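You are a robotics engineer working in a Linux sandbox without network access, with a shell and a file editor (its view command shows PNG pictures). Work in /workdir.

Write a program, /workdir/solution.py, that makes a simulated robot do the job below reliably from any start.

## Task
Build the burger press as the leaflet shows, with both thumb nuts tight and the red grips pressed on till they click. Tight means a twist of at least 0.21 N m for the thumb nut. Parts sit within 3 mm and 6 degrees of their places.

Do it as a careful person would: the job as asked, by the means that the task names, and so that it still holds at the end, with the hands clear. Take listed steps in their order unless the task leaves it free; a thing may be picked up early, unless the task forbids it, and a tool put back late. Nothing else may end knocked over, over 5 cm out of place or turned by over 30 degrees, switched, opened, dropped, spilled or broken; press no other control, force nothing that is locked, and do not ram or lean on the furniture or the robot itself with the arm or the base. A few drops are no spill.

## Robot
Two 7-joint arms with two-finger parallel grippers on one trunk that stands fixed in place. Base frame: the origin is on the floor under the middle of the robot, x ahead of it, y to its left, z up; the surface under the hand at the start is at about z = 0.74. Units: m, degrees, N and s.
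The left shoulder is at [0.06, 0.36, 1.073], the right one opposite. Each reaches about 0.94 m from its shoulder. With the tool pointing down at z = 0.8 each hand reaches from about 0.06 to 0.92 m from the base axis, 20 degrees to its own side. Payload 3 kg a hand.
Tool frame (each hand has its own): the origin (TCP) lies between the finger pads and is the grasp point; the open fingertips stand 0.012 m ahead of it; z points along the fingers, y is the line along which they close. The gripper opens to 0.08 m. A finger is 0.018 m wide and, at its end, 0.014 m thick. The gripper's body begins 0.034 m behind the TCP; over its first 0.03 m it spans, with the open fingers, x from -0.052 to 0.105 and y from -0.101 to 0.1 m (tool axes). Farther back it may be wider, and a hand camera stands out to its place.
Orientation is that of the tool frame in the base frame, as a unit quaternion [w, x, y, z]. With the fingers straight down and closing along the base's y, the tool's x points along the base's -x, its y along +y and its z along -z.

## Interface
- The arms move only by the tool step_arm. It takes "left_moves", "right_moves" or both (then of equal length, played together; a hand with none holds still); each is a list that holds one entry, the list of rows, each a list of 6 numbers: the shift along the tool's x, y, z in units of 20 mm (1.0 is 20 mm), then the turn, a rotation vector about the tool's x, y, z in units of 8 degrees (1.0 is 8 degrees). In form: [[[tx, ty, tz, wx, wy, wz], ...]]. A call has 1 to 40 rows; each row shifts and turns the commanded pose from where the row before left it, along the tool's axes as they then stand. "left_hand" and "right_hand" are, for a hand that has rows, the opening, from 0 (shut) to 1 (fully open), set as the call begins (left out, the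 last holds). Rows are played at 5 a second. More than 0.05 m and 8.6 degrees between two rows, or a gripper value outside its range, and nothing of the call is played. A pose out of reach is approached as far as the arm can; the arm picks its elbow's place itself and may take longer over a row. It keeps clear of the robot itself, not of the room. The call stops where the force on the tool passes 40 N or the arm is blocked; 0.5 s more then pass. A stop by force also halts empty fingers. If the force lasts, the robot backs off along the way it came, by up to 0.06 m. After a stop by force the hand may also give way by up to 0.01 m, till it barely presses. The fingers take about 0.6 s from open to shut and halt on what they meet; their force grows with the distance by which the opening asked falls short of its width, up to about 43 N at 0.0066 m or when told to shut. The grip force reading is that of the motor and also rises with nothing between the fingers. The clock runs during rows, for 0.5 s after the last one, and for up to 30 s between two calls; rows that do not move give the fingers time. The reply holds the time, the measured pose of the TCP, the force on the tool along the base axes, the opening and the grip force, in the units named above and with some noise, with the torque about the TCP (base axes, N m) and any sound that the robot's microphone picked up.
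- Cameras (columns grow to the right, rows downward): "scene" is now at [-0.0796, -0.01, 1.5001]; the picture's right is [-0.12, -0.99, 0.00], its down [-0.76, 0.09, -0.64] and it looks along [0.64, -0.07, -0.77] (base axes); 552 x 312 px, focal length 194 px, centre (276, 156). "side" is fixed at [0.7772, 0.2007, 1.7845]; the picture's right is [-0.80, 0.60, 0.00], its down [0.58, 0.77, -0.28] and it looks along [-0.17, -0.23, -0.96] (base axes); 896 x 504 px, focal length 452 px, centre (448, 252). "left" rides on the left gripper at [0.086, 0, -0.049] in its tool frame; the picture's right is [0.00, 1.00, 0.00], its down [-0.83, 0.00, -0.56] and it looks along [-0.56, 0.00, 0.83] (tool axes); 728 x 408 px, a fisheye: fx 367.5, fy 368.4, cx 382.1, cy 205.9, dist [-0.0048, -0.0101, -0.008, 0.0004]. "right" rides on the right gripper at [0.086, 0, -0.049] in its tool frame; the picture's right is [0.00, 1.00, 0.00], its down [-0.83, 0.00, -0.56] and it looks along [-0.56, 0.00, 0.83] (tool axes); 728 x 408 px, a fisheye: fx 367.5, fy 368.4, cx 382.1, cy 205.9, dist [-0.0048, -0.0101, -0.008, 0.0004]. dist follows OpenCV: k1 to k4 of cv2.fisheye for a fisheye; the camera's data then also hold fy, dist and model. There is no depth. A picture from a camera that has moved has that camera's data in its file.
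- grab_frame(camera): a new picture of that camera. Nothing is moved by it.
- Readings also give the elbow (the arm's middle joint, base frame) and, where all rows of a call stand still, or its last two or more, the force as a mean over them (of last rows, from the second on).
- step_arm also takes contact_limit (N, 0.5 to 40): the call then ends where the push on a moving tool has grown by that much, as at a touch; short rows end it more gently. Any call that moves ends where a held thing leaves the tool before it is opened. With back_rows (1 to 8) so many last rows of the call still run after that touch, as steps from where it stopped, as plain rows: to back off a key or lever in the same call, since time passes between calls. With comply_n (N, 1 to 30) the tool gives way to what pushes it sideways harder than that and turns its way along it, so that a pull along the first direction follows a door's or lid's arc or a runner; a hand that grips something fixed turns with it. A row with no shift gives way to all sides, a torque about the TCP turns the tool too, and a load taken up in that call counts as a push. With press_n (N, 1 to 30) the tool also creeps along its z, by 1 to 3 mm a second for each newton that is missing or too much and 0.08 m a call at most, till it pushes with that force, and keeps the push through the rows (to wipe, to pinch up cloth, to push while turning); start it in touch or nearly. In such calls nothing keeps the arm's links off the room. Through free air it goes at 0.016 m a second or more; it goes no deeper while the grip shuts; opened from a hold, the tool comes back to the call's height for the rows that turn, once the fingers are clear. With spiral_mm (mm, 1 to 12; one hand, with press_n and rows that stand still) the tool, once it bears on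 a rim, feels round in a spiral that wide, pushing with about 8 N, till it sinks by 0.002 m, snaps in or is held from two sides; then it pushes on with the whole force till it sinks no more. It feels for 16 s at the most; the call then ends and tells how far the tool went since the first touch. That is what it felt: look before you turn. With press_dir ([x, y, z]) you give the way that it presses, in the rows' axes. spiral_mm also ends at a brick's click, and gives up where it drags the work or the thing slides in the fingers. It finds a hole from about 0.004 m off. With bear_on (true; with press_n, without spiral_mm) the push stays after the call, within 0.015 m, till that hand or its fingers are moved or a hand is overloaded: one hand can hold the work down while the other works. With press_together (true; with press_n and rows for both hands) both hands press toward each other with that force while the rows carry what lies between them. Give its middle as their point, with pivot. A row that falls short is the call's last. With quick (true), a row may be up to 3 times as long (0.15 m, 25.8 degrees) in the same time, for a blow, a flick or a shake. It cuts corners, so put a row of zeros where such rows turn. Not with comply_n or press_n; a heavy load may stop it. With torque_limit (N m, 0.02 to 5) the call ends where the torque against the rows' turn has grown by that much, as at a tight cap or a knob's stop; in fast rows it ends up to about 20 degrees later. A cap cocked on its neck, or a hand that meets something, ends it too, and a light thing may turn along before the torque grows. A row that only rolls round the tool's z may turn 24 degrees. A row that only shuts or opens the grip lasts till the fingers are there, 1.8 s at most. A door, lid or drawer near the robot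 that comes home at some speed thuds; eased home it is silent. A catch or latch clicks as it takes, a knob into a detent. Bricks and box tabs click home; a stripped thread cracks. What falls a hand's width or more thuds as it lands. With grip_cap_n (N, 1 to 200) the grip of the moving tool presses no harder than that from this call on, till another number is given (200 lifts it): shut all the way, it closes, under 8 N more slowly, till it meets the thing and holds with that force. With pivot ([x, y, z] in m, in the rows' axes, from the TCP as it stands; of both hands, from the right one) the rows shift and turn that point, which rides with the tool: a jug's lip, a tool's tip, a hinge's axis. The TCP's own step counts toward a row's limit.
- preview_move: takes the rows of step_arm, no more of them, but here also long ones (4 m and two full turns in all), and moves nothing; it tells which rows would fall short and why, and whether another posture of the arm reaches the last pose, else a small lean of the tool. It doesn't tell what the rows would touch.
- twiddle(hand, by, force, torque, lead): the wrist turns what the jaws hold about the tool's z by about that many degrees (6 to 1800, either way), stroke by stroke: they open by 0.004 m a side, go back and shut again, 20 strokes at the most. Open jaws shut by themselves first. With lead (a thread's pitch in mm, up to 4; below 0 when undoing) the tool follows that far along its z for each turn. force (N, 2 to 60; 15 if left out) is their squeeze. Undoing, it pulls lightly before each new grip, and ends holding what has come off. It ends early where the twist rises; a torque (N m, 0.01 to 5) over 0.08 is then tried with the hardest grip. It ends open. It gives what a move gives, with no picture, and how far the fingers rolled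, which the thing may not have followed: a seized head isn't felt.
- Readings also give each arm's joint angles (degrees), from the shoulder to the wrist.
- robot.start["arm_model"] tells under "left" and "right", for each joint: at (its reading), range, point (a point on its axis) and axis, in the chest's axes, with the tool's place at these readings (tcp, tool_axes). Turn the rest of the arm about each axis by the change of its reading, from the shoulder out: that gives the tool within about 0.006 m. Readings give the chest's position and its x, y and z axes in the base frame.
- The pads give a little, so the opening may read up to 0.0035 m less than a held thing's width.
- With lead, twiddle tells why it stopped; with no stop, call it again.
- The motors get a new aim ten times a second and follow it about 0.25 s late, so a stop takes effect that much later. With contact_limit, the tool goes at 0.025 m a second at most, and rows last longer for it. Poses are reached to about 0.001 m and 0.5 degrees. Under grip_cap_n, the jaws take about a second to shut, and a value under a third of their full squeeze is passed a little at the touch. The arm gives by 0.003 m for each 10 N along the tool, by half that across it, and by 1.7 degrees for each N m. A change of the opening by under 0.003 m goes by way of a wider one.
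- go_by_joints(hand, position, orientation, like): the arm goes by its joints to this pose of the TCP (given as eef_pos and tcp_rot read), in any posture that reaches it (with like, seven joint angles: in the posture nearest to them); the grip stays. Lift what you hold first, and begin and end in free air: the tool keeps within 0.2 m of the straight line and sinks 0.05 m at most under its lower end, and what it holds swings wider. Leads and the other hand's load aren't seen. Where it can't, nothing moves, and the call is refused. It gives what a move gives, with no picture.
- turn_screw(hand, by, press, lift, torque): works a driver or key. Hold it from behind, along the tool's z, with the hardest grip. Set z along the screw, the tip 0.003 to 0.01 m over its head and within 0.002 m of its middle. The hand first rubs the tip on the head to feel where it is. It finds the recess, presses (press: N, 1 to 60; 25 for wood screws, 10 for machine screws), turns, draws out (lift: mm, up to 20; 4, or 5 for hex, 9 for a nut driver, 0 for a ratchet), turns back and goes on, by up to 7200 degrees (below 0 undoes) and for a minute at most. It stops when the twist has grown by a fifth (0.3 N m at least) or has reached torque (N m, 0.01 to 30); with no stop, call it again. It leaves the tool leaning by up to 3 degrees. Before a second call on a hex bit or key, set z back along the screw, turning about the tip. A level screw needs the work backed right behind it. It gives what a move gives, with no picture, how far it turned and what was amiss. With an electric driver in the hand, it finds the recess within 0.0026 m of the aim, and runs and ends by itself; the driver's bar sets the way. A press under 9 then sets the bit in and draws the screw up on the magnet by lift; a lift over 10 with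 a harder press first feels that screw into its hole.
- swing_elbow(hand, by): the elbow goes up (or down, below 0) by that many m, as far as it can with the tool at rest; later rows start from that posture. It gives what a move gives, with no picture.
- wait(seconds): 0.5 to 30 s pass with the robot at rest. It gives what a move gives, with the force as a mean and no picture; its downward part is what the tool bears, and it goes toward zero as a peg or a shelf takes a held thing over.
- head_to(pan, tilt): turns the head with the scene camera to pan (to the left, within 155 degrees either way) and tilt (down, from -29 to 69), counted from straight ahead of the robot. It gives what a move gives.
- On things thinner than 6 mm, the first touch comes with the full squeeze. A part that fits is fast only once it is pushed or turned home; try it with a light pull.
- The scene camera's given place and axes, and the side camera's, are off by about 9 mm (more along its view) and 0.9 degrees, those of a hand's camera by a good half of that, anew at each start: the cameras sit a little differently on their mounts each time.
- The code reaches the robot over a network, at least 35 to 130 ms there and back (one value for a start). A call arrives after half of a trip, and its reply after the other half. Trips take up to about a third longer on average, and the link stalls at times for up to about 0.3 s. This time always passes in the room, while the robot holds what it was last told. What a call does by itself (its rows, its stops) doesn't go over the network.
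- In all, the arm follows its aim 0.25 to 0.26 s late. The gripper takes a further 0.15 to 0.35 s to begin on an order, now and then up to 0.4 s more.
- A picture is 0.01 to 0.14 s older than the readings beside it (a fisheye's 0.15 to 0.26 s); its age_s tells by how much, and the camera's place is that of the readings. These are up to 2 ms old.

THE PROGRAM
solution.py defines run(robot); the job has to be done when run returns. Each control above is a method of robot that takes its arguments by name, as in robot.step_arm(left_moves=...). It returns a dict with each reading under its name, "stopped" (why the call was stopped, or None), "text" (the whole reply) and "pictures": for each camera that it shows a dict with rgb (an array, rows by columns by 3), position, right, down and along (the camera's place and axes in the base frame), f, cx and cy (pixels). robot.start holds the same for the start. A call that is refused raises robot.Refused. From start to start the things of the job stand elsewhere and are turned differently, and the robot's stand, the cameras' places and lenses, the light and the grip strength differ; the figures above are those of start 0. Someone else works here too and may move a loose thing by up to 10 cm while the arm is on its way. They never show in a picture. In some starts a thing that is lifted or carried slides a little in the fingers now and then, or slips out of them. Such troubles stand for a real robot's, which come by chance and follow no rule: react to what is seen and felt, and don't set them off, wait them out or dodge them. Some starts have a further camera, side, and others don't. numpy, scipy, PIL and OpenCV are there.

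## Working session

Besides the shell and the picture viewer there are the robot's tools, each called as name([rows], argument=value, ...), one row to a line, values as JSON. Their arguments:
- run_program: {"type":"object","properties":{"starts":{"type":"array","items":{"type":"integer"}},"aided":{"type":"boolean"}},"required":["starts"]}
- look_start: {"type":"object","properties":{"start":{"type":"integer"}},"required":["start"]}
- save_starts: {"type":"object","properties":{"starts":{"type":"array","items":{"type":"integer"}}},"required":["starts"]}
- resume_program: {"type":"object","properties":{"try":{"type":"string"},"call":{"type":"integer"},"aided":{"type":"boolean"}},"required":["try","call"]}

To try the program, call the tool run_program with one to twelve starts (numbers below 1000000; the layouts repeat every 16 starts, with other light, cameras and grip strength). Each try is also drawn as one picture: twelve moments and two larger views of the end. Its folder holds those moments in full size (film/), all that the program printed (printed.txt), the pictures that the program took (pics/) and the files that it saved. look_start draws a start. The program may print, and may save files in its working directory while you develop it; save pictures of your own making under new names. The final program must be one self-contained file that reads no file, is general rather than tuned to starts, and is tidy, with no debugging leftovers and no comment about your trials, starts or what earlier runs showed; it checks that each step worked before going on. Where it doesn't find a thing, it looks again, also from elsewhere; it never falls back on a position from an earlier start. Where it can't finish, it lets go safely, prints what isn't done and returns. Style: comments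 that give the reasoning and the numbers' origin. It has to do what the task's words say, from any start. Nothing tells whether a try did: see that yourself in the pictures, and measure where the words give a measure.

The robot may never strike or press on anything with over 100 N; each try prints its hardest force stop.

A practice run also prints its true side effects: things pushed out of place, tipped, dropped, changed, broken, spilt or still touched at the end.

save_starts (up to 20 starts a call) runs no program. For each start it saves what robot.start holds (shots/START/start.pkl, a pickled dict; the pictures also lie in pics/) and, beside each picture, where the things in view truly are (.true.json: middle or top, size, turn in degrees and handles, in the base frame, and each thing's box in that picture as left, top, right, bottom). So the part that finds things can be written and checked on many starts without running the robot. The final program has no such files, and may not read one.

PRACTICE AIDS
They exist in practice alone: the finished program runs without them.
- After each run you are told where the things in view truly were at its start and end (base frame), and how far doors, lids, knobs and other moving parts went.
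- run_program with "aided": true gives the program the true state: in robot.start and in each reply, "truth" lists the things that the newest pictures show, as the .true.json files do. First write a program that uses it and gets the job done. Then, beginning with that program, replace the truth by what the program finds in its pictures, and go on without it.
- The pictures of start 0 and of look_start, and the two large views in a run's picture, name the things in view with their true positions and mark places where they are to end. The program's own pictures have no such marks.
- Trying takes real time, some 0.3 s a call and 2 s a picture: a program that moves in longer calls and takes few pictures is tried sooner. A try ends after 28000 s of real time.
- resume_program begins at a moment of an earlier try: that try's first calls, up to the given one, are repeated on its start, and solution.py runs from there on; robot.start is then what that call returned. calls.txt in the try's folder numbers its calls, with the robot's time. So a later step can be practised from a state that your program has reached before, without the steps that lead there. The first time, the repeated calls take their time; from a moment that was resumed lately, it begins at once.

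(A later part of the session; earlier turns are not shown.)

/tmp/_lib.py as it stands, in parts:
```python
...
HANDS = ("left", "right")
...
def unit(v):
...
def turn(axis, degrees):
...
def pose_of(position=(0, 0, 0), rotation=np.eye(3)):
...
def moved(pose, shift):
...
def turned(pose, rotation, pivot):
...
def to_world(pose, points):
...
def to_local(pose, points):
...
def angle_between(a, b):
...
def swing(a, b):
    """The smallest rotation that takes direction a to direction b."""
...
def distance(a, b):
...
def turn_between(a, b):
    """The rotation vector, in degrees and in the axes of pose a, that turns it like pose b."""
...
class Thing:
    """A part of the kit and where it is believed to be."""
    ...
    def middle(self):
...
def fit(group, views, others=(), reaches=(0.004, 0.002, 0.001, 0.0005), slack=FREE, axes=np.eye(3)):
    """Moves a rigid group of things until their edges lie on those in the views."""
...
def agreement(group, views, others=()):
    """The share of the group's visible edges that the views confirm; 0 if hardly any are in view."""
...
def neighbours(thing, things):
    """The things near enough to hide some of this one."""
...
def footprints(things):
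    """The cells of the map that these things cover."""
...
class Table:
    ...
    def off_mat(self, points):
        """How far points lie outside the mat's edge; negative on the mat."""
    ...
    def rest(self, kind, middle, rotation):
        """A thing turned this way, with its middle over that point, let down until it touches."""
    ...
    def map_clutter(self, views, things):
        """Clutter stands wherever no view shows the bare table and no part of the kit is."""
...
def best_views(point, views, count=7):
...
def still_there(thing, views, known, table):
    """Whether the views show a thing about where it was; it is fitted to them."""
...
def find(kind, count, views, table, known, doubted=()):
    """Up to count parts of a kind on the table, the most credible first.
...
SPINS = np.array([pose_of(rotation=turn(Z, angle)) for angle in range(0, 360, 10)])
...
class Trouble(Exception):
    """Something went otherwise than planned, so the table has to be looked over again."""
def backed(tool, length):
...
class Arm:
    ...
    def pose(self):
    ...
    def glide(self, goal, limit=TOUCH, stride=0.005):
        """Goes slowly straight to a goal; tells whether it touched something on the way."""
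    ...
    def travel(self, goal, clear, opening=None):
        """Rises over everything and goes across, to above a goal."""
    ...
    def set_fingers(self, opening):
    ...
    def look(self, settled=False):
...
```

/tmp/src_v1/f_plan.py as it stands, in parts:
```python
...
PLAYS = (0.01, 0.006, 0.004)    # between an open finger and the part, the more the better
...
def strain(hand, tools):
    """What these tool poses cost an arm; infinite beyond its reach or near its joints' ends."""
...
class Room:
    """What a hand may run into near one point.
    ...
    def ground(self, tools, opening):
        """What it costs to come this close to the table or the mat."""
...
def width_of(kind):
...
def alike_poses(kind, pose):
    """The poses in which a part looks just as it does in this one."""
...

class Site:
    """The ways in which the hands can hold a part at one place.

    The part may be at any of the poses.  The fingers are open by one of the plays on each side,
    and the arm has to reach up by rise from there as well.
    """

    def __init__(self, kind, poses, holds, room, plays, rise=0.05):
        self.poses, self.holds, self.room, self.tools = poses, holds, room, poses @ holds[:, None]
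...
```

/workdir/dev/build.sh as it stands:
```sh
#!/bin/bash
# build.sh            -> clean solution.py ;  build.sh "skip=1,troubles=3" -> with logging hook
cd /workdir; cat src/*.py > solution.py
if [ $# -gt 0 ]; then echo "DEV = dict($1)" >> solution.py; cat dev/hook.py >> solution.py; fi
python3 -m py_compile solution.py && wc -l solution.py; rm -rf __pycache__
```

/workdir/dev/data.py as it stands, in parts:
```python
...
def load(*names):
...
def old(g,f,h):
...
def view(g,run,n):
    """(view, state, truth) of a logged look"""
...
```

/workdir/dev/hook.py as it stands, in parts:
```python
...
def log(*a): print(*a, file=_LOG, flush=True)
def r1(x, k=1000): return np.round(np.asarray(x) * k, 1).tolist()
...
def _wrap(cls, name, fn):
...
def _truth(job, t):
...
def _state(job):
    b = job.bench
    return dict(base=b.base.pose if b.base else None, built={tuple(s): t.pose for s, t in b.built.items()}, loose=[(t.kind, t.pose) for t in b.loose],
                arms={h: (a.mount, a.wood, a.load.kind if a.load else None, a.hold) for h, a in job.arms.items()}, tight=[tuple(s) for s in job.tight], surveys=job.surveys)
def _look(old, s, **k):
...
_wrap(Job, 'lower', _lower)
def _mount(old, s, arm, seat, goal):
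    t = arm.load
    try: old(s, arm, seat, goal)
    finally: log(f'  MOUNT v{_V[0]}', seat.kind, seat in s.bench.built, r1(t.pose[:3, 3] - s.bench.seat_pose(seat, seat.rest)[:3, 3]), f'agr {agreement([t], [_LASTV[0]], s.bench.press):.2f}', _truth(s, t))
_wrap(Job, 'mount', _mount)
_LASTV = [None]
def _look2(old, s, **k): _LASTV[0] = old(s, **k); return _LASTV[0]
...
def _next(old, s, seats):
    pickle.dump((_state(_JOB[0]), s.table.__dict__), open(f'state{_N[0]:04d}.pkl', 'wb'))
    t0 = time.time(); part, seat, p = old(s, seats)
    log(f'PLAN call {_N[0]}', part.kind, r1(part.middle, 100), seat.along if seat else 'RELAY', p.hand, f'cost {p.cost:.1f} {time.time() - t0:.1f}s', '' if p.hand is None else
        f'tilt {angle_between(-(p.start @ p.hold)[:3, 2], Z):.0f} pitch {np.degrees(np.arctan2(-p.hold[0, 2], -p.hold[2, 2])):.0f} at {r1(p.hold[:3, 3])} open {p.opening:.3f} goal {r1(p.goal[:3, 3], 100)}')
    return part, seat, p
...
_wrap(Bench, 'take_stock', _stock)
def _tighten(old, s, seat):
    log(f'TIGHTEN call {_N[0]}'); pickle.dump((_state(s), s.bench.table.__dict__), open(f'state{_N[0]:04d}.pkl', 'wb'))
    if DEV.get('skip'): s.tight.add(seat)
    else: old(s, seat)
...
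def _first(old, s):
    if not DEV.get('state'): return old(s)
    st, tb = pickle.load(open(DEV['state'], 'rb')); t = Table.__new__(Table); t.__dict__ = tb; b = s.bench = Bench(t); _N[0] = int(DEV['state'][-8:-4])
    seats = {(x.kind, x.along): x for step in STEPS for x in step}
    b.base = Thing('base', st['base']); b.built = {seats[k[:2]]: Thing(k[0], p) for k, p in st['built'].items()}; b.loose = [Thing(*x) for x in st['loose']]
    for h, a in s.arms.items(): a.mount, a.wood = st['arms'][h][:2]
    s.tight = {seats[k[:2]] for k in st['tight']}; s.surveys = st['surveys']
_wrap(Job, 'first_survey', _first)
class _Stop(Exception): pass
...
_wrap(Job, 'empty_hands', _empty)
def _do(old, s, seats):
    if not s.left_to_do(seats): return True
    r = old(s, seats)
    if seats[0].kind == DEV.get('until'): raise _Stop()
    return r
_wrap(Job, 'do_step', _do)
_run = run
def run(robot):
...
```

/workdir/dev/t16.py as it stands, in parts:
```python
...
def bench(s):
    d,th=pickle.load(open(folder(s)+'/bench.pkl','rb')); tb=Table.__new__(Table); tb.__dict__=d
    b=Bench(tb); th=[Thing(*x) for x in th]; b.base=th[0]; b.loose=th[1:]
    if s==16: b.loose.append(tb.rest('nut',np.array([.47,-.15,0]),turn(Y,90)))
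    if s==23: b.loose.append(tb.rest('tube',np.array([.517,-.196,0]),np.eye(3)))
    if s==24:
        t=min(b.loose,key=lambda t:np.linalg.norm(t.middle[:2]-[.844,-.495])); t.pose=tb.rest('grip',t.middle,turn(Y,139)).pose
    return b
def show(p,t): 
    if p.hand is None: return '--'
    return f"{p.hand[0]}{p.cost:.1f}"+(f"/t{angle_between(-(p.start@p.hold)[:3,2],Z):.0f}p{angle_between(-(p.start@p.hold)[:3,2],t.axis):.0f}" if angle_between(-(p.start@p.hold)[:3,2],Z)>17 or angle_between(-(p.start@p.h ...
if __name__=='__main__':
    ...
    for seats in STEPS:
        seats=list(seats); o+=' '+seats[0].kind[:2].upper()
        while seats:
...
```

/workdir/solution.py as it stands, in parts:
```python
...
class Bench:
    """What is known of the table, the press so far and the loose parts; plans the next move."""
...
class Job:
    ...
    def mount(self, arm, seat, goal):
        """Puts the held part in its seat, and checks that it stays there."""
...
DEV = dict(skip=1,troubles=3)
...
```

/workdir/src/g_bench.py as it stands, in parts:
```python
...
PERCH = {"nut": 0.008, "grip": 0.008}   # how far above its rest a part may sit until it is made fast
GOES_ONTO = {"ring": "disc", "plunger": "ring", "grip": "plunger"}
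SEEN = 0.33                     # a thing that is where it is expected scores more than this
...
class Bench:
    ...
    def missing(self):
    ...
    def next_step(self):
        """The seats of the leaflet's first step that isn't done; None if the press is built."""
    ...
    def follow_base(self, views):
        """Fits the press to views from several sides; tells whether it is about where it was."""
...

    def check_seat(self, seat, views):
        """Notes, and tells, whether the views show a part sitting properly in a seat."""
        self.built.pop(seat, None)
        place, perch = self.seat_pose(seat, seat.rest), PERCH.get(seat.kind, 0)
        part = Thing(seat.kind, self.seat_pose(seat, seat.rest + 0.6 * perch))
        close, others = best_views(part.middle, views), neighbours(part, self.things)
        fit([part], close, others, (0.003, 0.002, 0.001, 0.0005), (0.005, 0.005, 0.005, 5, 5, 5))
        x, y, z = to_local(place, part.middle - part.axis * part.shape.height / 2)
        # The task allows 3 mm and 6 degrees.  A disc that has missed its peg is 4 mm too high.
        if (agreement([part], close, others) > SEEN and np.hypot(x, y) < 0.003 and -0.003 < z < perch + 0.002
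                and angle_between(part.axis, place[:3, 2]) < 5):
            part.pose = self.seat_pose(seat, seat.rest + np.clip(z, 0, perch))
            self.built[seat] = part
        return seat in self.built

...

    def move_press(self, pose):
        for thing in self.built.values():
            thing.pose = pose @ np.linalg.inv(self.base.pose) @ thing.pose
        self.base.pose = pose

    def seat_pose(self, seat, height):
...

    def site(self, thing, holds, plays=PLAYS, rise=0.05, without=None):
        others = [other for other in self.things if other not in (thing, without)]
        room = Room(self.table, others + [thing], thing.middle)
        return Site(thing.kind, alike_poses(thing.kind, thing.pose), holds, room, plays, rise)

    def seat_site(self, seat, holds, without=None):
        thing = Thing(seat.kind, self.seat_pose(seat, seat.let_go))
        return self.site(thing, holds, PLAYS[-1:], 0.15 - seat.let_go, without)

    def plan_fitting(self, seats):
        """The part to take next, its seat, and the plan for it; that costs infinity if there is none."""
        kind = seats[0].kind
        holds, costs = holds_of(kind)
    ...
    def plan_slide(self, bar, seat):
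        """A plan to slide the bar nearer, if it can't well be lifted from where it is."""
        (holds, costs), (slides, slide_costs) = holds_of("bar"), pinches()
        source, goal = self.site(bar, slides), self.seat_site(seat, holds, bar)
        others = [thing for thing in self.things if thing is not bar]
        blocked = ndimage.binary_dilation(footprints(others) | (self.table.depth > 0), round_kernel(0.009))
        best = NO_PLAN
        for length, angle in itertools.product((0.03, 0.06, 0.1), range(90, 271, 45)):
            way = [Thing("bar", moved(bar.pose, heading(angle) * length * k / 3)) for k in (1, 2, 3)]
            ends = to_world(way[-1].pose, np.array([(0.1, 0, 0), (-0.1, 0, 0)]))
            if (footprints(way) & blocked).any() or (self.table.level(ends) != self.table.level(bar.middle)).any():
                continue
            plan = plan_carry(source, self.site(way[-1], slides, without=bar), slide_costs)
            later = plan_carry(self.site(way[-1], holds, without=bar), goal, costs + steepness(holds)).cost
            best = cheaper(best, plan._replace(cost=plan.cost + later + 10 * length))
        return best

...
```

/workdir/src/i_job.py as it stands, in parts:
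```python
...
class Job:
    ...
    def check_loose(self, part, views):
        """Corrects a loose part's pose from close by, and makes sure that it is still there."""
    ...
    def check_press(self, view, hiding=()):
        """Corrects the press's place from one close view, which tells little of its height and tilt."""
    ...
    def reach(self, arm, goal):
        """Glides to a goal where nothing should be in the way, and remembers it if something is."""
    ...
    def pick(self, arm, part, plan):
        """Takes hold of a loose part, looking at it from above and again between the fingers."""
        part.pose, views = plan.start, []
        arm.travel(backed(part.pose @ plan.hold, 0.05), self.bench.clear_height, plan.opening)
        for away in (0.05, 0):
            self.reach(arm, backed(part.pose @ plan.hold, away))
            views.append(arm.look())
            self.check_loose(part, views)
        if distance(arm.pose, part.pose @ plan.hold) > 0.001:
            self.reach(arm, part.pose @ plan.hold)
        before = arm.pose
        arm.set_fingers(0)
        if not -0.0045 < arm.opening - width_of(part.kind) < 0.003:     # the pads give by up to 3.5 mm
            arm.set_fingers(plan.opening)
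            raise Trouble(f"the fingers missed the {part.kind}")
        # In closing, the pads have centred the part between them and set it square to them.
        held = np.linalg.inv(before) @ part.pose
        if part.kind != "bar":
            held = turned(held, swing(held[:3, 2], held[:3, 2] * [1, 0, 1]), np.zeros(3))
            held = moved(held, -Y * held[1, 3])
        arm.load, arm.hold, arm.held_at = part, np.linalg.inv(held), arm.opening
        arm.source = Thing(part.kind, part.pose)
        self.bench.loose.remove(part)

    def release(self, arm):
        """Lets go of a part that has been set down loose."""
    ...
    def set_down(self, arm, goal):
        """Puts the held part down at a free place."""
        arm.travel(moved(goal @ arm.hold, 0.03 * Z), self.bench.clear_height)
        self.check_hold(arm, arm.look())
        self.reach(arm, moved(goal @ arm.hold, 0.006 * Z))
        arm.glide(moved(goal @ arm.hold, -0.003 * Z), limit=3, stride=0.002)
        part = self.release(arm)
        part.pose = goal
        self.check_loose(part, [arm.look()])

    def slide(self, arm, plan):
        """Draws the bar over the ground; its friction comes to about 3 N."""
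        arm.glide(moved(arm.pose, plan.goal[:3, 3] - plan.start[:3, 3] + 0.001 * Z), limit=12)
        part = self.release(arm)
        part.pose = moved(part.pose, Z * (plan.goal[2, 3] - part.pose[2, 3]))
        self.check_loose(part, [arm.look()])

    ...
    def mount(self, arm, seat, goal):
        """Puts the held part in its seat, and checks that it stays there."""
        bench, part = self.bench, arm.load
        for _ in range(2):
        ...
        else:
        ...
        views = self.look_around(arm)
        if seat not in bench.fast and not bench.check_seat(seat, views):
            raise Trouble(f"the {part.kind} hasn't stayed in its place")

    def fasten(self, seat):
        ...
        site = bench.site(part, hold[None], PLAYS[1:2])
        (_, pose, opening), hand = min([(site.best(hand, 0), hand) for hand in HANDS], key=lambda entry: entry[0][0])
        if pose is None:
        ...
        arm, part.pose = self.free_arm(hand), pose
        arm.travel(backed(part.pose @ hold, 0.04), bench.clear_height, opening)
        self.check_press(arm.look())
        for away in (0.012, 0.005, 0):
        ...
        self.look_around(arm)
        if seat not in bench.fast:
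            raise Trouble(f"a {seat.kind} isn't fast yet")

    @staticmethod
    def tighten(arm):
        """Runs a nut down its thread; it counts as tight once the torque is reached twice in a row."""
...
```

```bash
cd /workdir/dev; python3 - <<'E'
from data import *
g=load(); globals().update(g); np.set_printoptions(precision=1,suppress=True,linewidth=200)
for run,n in (('013_start54',73),('013_start53',66),('012_start33',82),('012_start39',158),('013_start51',0),('013_start55',0)):
    n=n or int(sorted(glob.glob(f'/workdir/runs/{run}/v*.pkl'))[-1][-7:-4]); T={}
    for k in range(max(n-13,1),n+1):
        for x in view(g,run,k)[2]: T[x['name'],tuple(np.round(x['centre'],2))]=x
    B=[x for x in T.values() if x['name']=='press base'][-1]; P=pose_of(B['centre'],turn(Z,B['yaw'])); o=f"{run[-2:]} yaw {B['yaw']}"
    for kind in ('mould disc','mould ring','plunger'):
        o+=' | '+kind[-4:]
        for x in T.values():
            l=to_local(P,np.array(x['centre']))*1e3
            if x['name']==kind and abs(l[1])<6: o+=f" {l[0]-78*round(l[0]/78):.1f},{l[1]:.1f}"
    print(o)
E
```

```text
54 yaw -90.0 | disc -0.0,0.0 0.0,0.0 -0.0,-0.0 | ring 1.0,-0.0 1.0,-0.0 -0.0,1.0 | nger 1.0,1.0 1.0,-0.0 -0.0,1.0
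53 yaw -89.0 | disc -1.0,0.0 0.0,-0.4 -0.0,0.4 | ring 1.0,-0.4 1.0,-0.7 -1.0,0.0 | nger 1.0,-0.4 1.0,-0.7 -1.0,0.0
33 yaw -90.0 | disc 1.0,1.0 1.0,-0.0 1.0,-0.0 | ring 1.0,-1.0 1.0,-0.0 1.0,0.0 | nger 1.0,-0.0 1.0,0.0
39 yaw -90.0 | disc 1.0,1.0 0.0,-1.0 1.0,-0.0 | ring 1.0,-0.0 1.0,-0.0 0.0,-1.0 | nger 1.0,-0.0 1.0,1.0
51 yaw 113.0 | disc -1.3,-1.0 -1.2,-2.2 -0.8,-1.8 -1.7,-1.5 | ring -1.2,-2.2 -2.2,-0.7 -0.8,-1.8 | nger -0.5,0.8 0.5,-0.8 6.0,4.0 0.9,-0.4
55 yaw -90.0 | disc 0.0,-0.0 0.0,0.0 0.0,0.0 | ring 0.0,1.0 -1.0,-1.0 0.0,0.0 | nger 0.0,0.0 -1.0,-1.0 0.0,1.0
```

```bash
cd /workdir; cat > dev/ed.py <<'E'
def sub(p,a,b,n=1):
    p='/workdir/'+p; s=open(p).read(); assert s.count(a)>=1,(p,a); open(p,'w').write(s.replace(a,b) if n==0 else s.replace(a,b,n))
def between(p,a,b,new):
    p='/workdir/'+p; s=open(p).read(); i=s.index(a); j=s.index(b,i) if b else len(s); open(p,'w').write(s[:i]+new+s[j:])
E
cd dev; python3 - <<'E'
from ed import *
p='src/g_bench.py'
between(p,'    def check_seat','    def move_press','''    def seated(self, seat, views):
        """The part that the views show sitting properly in a seat; None if they show none."""
        place, perch = self.seat_pose(seat, seat.rest), PERCH.get(seat.kind, 0)
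        part = Thing(seat.kind, self.seat_pose(seat, seat.rest + 0.6 * perch))
        close = best_views(part.middle, views)
        others = [other for other in neighbours(part, self.things) if other is not self.built.get(seat)]
        fit([part], close, others, (0.003, 0.002, 0.001, 0.0005), (0.005, 0.005, 0.005, 5, 5, 5))
        x, y, z = to_local(place, part.pose[:3, 3])
        # The seat itself centres a part.  One that has missed it is tilted, or at least 4 mm too high.
        if (agreement([part], close, others) > SEEN and np.hypot(x, y) < 0.004 and -0.003 < z < perch + 0.002
                and angle_between(part.axis, place[:3, 2]) < 5):
            return Thing(seat.kind, self.seat_pose(seat, seat.rest + np.clip(z, 0, perch)))
        return None

    def look_for(self, kind, count, views):
        """Up to count more parts of a kind; doubted ones only if there are no others."""
        found = find(kind, count, views, self.table, self.things, self.doubted)
        if len(found) < count and self.doubted:
            found += find(kind, count - len(found), views, self.table, self.things + found)
        return found

    def take_stock(self, views):
        """Keeps what the views still show where it was, and looks for the rest."""
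        if self.base is None:
            self.base = next(iter(find("base", 1, views, self.table, [])), None)
        elif not self.follow_base(views):
            for base in find("base", 1, views, self.table, []):
                self.move_press(max(base.pose @ SPINS[::18], key=lambda pose: pose[:3, 0] @ self.base.pose[:3, 0]))
        if self.base is None:
            return
        # A part that has slipped may have fallen right into its seat.
        for seat in self.next_step() or ():
            if seat not in self.built and (part := self.seated(seat, views)):
                self.built[seat] = part
        self.loose = [thing for thing in self.loose if still_there(thing, views, self.things, self.table)]
        for long in (True, False):
            for kind, count in self.missing().items():
                if long == (kind == "bar"):
                    self.loose += self.look_for(kind, count, views)
            self.table.map_clutter(views, self.things)
        # One that no longer shows in its seat is only hidden, unless it turns up elsewhere.
        for seat in list(self.built):
            covered = any(GOES_ONTO.get(top.kind) == seat.kind and top.along == seat.along for top in self.built)
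            if not covered and seat not in self.fast and not self.seated(seat, views):
                part = self.built.pop(seat)
                if found := self.look_for(seat.kind, 1, views):
                    self.loose += found
                else:
                    self.built[seat] = part

''')
p='src/i_job.py'
sub(p,'''        if seat not in bench.fast and not bench.check_seat(seat, views):
            raise Trouble(f"the {part.kind} hasn't stayed in its place")
''','''        if seat not in bench.fast:
            if (seated := bench.seated(seat, views)) is None:
                raise Trouble(f"the {part.kind} hasn't stayed in its place")
            bench.built[seat] = seated
''')
p='dev/hook.py'
sub(p,"tight=[tuple(s) for s in job.tight]","tight=[tuple(s) for s in b.fast], doubted=[(t.kind, t.pose) for t in b.doubted]")
between(p,'def _mount','_LASTV = [None]','''def _seated(old, s, seat, views):
    r = old(s, seat, views); t = Thing(seat.kind, s.seat_pose(seat, seat.rest + .6 * PERCH.get(seat.kind, 0))); c = best_views(t.middle, views); o = [x for x in neighbours(t, s.things) if x is not s.built.get(seat)]
    fit([t], c, o, (0.003, 0.002, 0.001, 0.0005), (0.005, 0.005, 0.005, 5, 5, 5))
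    if len(views) < 5 or (r is None) == (seat in s.built): log(f'  SEATED v{views[-1].n}', seat.kind, seat.along, r is not None, r1(to_local(s.seat_pose(seat, seat.rest), t.pose[:3, 3])), f'agr {agreement([t], c, o):.2f}', _truth(_JOB[0], t))
    return r
_wrap(Bench, 'seated', _seated)
def _follow(old, s, views):
    p = s.base.pose; r = old(s, views)
    log(f'  BASE v{views[-1].n}', r, 'moved', r1(s.base.pose[:3, 3] - p[:3, 3]), r1(turn_between(p, s.base.pose), 1), f'agr {agreement([s.base], best_views(s.base.middle, views), s.things):.2f}', _truth(_JOB[0], s.base)); return r
_wrap(Bench, 'follow_base', _follow)
''')
between(p,'def _tighten','_ti = ','''def _fasten(old, s, seat):
    log(f'TIGHTEN call {_N[0]}'); pickle.dump((_state(s), s.bench.table.__dict__), open(f'state{_N[0]:04d}.pkl', 'wb'))
    if DEV.get('skip') and seat.kind == 'nut': s.bench.fast.add(seat)
    else: old(s, seat)
_wrap(Job, 'fasten', _fasten)
''')
sub(p,"s.tight = {seats[k[:2]] for k in st['tight']}","b.fast = {seats[k[:2]] for k in st['tight']}; b.doubted = [Thing(*x) for x in st.get('doubted', [])]")
between(p,'def _do(','_run = run','''def _adv(old, s, seats):
    if seats[0].kind == DEV.get('until'): raise _Stop()
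    return old(s, seats)
_wrap(Job, 'advance', _adv)
''')
sub('dev/t16.py','''    if s==16: b.loose.append(tb.rest('nut',np.array([.47,-.15,0]),turn(Y,90)))
    if s==23: b.loose.append(tb.rest('tube',np.array([.517,-.196,0]),np.eye(3)))
    if s==24:
        t=min(b.loose,key=lambda t:np.linalg.norm(t.middle[:2]-[.844,-.495])); t.pose=tb.rest('grip',t.middle,turn(Y,139)).pose
''','')
E
cd ..; bash dev/all.sh t11.py; bash dev/all.sh t16.py
```

```text
16 16s   base .56/1 nut .66/92 []
17 11s   base .55 grip .62/72 []
18 11s   base .55 tube .62/90 []
19 12s   base .54/3 grip .57/71 []
20 12s   base .50/2 tube .62/89 []
21 11s   base .56 []
22 17s   base .55 []
23 19s   base .57 []
24 16s   base .55 grip .65/139 []
25 17s   base .55 []
26 11s   base .56 disc .80/22 []
27 22s   base .52/3 ring .56 []
28 11s   base .55 []
29 12s   base .54 []
30 11s   base .52 []
31 17s   base .54 nut .66/43 nut .62/46 ring .54 []
L0 DI RI PL TU BA r11.7n[@0.74,-0.06,0] NU l9.4/t45p48n GR 49s
L1 DI RI PL TU BA r9.9n[@0.74,-0.17,0] NU GR r5.0/t40p32 46s
L2 DI r5.2 RI PL TU l10.2/t42p48[@0.63,0.08,0] BA r10.2n[@0.79,-0.27,0] NU r9.1n[@0.49,-0.04,0] GR 64s
L3 DI RI PL TU r4.3/t24p24 BA NU GR r5.8/t23p48 41s
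L4 DI l6.4 RI PL TU l12.8/t35p124[@0.60,0.15,0] BA r12.4/t24p24 NU GR 54s
L5 DI RI PL TU BA r10.8n[@0.74,-0.17,0] NU GR 63s
L6 DI RI PL r3.0/t4p24 TU BA -- NU GR 61s
L7 DI RI PL r4.0/t15p32 TU BA r9.5n[@0.80,-0.14,0] NU GR 51s
L8 DI RI PL TU BA r9.6[@0.74,-0.26,0] NU GR r147.6/t21p160[@0.42,-0.09,139] r10.3/t43p96[@0.42,-0.09,73] r5.5/t33p40 73s
L9 DI RI PL TU BA r14.7n[@0.74,0.09,0] NU GR 52s
L10 DI r4.2/t22p0 RI PL TU BA r12.0n[@0.80,-0.09,0] NU GR 42s
L11 DI RI PL TU BA r9.3n[@0.79,-0.12,0] NU GR 40s
L12 DI RI PL TU BA r20.1n[@0.83,-0.11,0] r8.6[@0.83,-0.21,0] NU GR 48s
L13 DI RI PL TU BA r7.3 NU GR 67s
L14 DI RI l5.0/t24p24 PL TU BA r11.6n[@0.74,-0.17,0] NU GR 64s
L15 DI RI PL TU BA l10.2n[@0.74,0.03,0] NU l3.2/t19p24 l3.5/t30p16 GR 71s
```

```bash
cd /workdir/dev; cat > u15.py <<'E'
import t16
from t16 import *
import cv2
ims=[]
for s in range(16,32):
    b=bench(s); bar=[t for t in b.loose if t.kind=='bar'][0]; P=bar.pose if bar.pose[0,1]>0 else bar.pose@SPINS[18]
    c=to_local(P,b.table.clutter); c=c[(c[:,2]>.045)&(c[:,1]>0)]
    back=[(lambda m: c[m,1].min() if m.any() else .3)(abs(c[:,0]-a)<.024) for a in (-.12,-.06,0,.06,.12)]
    o=np.vstack([to_local(P,to_world(t.pose,t.shape.corners)) for t in b.things if t is bar or t.kind in('base','nut','grip') and t is not bar][:0]+[to_local(P,to_world(t.pose,t.shape.corners)) for t in b.things if t.kind in('base','nut','grip')])
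    m=(abs(o[:,0])<.15)&(o[:,1]<0)
    print(s-16,bar.middle[:2].round(3),'yaw %.0f'%np.degrees(np.arctan2(P[1,1],P[0,1])),'back',np.round(np.array(back)*1e3).astype(int).tolist(),'front %.0f'%(-o[m,1].max()*1e3-15), 'mat edge behind %.0f'%(-1e3*b.table.off_mat(bar.middle)))
E
python3 u15.py
```

```text
0 [ 0.763 -0.078] yaw 1 back [96, 95, 98, 94, 93] front 40 mat edge behind 34
1 [ 0.768 -0.17 ] yaw 1 back [90, 89, 88, 92, 91] front 112 mat edge behind 33
2 [ 0.818 -0.27 ] yaw 1 back [92, 91, 90, 90, 89] front 112 mat edge behind 31
3 [ 0.758 -0.292] yaw -14 back [126, 134, 150, 168, 185] front 60 mat edge behind 94
4 [ 0.817 -0.17 ] yaw 1 back [91, 90, 89, 90, 89] front 21 mat edge behind 32
5 [ 0.768 -0.17 ] yaw 1 back [92, 89, 88, 89, 88] front 57 mat edge behind 33
6 [ 0.768 -0.22 ] yaw 1 back [90, 89, 88, 89, 90] front 32 mat edge behind 32
7 [ 0.818 -0.12 ] yaw 1 back [100, 101, 101, 90, 89] front 26 mat edge behind 31
8 [ 0.795 -0.256] yaw 1 back [70, 66, 80, 64, 62] front 139 mat edge behind 5
9 [0.785 0.047] yaw 3 back [78, 74, 72, 68, 65] front 45 mat edge behind 13
10 [ 0.818 -0.07 ] yaw 1 back [98, 96, 96, 90, 89] front 38 mat edge behind 31
11 [ 0.818 -0.12 ] yaw 1 back [97, 95, 100, 90, 89] front 144 mat edge behind 31
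12 [ 0.868 -0.07 ] yaw 1 back [90, 89, 89, 90, 89] front 113 mat edge behind 32
13 [ 0.768 -0.12 ] yaw 1 back [100, 98, 102, 89, 88] front 24 mat edge behind 33
14 [ 0.768 -0.17 ] yaw 1 back [91, 90, 89, 91, 90] front 45 mat edge behind 33
15 [0.768 0.03 ] yaw 1 back [90, 89, 88, 91, 90] front 113 mat edge behind 32
```

```bash
cd /workdir/dev; python3 - <<'E'
from ed import *
p='src/f_plan.py'
between(p,'class Site:',None,'''# How the hand comes at a part: its opening, and how far to one side it stays, so that one finger
# draws the part over as they close.
Approach = collections.namedtuple("Approach", "opening drag")


class Site:
    """The ways in which the hands can hold a part at one place.

    The part may be at any of the poses, and the arm has to reach up by rise from there as well.
    """

    def __init__(self, poses, holds, approaches, room, rise):
        self.poses, self.holds, self.approaches, self.room = poses, holds, approaches, room
        self.tools, self.bounds, self.solved = poses @ holds[:, None], {}, {}
        narrowest = min(approach.opening for approach in approaches)
        for hand in HANDS:
            bounds, downward = np.full(self.tools.shape[:2], np.inf), self.tools[..., 2, 2] < -0.1
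            bounds[downward] = strain(hand, self.tools[downward])
            reached = np.isfinite(bounds)
            tools = self.tools[reached]
            bounds[reached] = (np.maximum(bounds[reached], strain(hand, moved(tools, Z * rise)))
                               + room.ground(tools, narrowest))
            self.bounds[hand] = bounds

    def best(self, hand, hold):
        """The lowest cost of a hold here, with the part's pose and the approach that go with it."""
        if (hand, hold) not in self.solved:
            best, bounds = (np.inf, None, None), self.bounds[hand][hold]
            for index, approach in itertools.product(np.argsort(bounds), self.approaches):
                if bounds[index] >= best[0]:
                    break
                tool, cost = moved(self.tools[hold, index], approach.drag), bounds[index] + 50 * np.linalg.norm(approach.drag)
                cost += self.room.cost(hand, tool, approach.opening) if cost < best[0] else 0
                if cost < best[0] and np.isfinite(self.room.ground(tool[None], approach.opening)[0]):
                    best = cost, self.poses[index], approach
            self.solved[hand, hold] = best
        return self.solved[hand, hold]


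# The start and the goal are the part's poses; the hold is the tool's pose in the part's frame.
Plan = collections.namedtuple("Plan", "cost hand hold approach start goal")
NO_PLAN = Plan(np.inf, None, None, None, None, None)


def plan_carry(source, target, costs):
    """The best way to pick a part up at one site so that it can be set down at the other."""
    best = NO_PLAN
    for hand in HANDS:
        bounds = source.bounds[hand].min(1) + target.bounds[hand].min(1) + costs
        for hold in np.argsort(bounds):
            if bounds[hold] >= best.cost:
                break
            cost, start, approach = source.best(hand, hold)
            if cost + costs[hold] + target.bounds[hand][hold].min() < best.cost:
                more, goal, _ = target.best(hand, hold)
                if cost + costs[hold] + more < best.cost:
                    best = Plan(cost + costs[hold] + more, hand, source.holds[hold], approach, start, goal)
    return best


''')
p='src/g_bench.py'
between(p,'    def site(','    def seat_site','''    def site(self, thing, holds, plays=PLAYS, rise=0.05, without=None):
        others = [other for other in self.things if other not in (thing, without)]
        approaches = [Approach(width_of(thing.kind) + 2 * play, np.zeros(3)) for play in plays]
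        # Closing across the bar, the hand's long side points at whatever stands behind it.
        if thing.kind == "bar" and plays is PLAYS:
            taken, way = footprints(others), unit(thing.pose[:3, 1] * [1, 1, 0]) * -np.sign(thing.pose[0, 1])
            for drag in (0.01, 0.016, 0.021):
                if not (footprints([Thing("bar", moved(thing.pose, way * (drag + 0.002)))]) & taken).any():
                    approaches.append(Approach(width_of("bar") + 2 * (PLAYS[-1] + drag), way * drag))
        return Site(alike_poses(thing.kind, thing.pose), holds, approaches, Room(self.table, others + [thing], thing.middle), rise)

''')
sub(p,'''            plan = plan_carry(source, self.site(way[-1], slides, without=bar), slide_costs)
''','''            plan = plan_carry(source, self.site(way[-1], slides, PLAYS[-1:], without=bar), slide_costs)
''')
p='src/i_job.py'
between(p,'        part.pose, views = plan.start, []','        arm.load, arm.hold, arm.held_at','''        (opening, drag), views = plan.approach, []
        part.pose = plan.start
        hold = np.linalg.inv(part.pose) @ moved(part.pose @ plan.hold, drag)
        arm.travel(backed(part.pose @ hold, 0.05), self.bench.clear_height, opening)
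        for away in (0.05, 0):
            self.reach(arm, backed(part.pose @ hold, away))
            views.append(arm.look())
            self.check_loose(part, views)
        if distance(arm.pose, part.pose @ hold) > 0.001:
            self.reach(arm, part.pose @ hold)
        before = arm.pose
        arm.set_fingers(0)
        if not -0.0045 < arm.opening - width_of(part.kind) < 0.003:     # the pads give by up to 3.5 mm
            self.bench.table.bumps.append(before)
            arm.set_fingers(opening)
            raise Trouble(f"the fingers missed the {part.kind}")
        # In closing, the pads have centred the part between them and set it square to them.
        held = np.linalg.inv(before) @ part.pose
        side, square = (held[:3, 1], Y * np.sign(held[1, 1])) if part.kind == "bar" else (held[:3, 2], held[:3, 2] * [1, 0, 1])
        held = turned(held, swing(side, square), np.zeros(3))
        held = moved(held, -Y * held[1, 3])
''')
between(p,'        arm.glide(moved(arm.pose, plan.goal[:3, 3] - plan.start','        self.check_loose(part, [arm.look()])\n\n    def aim','''        arm.glide(moved(arm.pose, plan.goal[:3, 3] - plan.start[:3, 3] - plan.approach.drag + 0.001 * Z), limit=12)
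        part = self.release(arm)
        part.pose = self.bench.table.rest("bar", part.middle, swing(part.axis, Z) @ part.pose[:3, :3]).pose
''')
sub(p,"(_, pose, opening), hand = min(","(_, pose, approach), hand = min(")
sub(p,"bench.clear_height, opening)\n        self.check_press(arm.look())","bench.clear_height, approach.opening)\n        self.check_press(arm.look())")
sub('dev/hook.py',"open {p.opening:.3f}","open {p.approach.opening:.3f} drag {np.linalg.norm(p.approach.drag):.3f}")
sub('dev/t16.py',"('n' if p.opening<width_of(t.kind)+.015 else '')","('n' if p.approach.opening<width_of(t.kind)+.015 else '')+(f'd{np.linalg.norm(p.approach.drag)*1e3:.0f}' if p.approach.drag.any() else '')")
sub('dev/t16.py',"        seats=list(seats); o+=","        if os.environ.get('K') and seats[0].kind not in os.environ['K']:\n            for seat in seats: part=[t for t in b.loose if t.kind==seat.kind][0]; b.loose.remove(part); part.pose=b.seat_pose(seat,seat.rest); b.built[seat]=part\n            continue\n        seats=list(seats); o+=")
sub('dev/t16.py',"re.sub(r' [lr][1-4]\\.\\d(?= |$)','',o)","o if os.environ.get('K') else re.sub(r' [lr][1-4]\\.\\d(?= |$)','',o)")
E
cd ..; K=bar bash dev/all.sh t16.py
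```

```text
L0 BA r9.9d21[@0.74,-0.06,0] r3.4 10s
L1 BA r5.2d21 1s
L2 BA r5.4d21 1s
L3 BA r2.3 0s
L4 BA r6.8d16 0s
L5 BA r5.9d21 1s
L6 BA r6.7d21 1s
L7 BA r6.1d16 0s
L8 BA r10.4[@0.74,-0.26,0] r2.3 14s
L9 BA r15.1n[@0.74,0.09,0] l3.0 8s
L10 BA r12.5n[@0.80,-0.09,0] r3.8 3s
L11 BA r6.1d16 0s
L12 BA r21.2n[@0.83,-0.11,0] r9.5[@0.83,-0.21,0] r3.2 8s
L13 BA r4.2d16 0s
L14 BA r6.4d21 1s
L15 BA l6.7d21 0s
```

```bash
cd /workdir
dev/build.sh "troubles=6"; python3 -m pyflakes solution.py 2>/dev/null | head
```

```text
1936 solution.py
```

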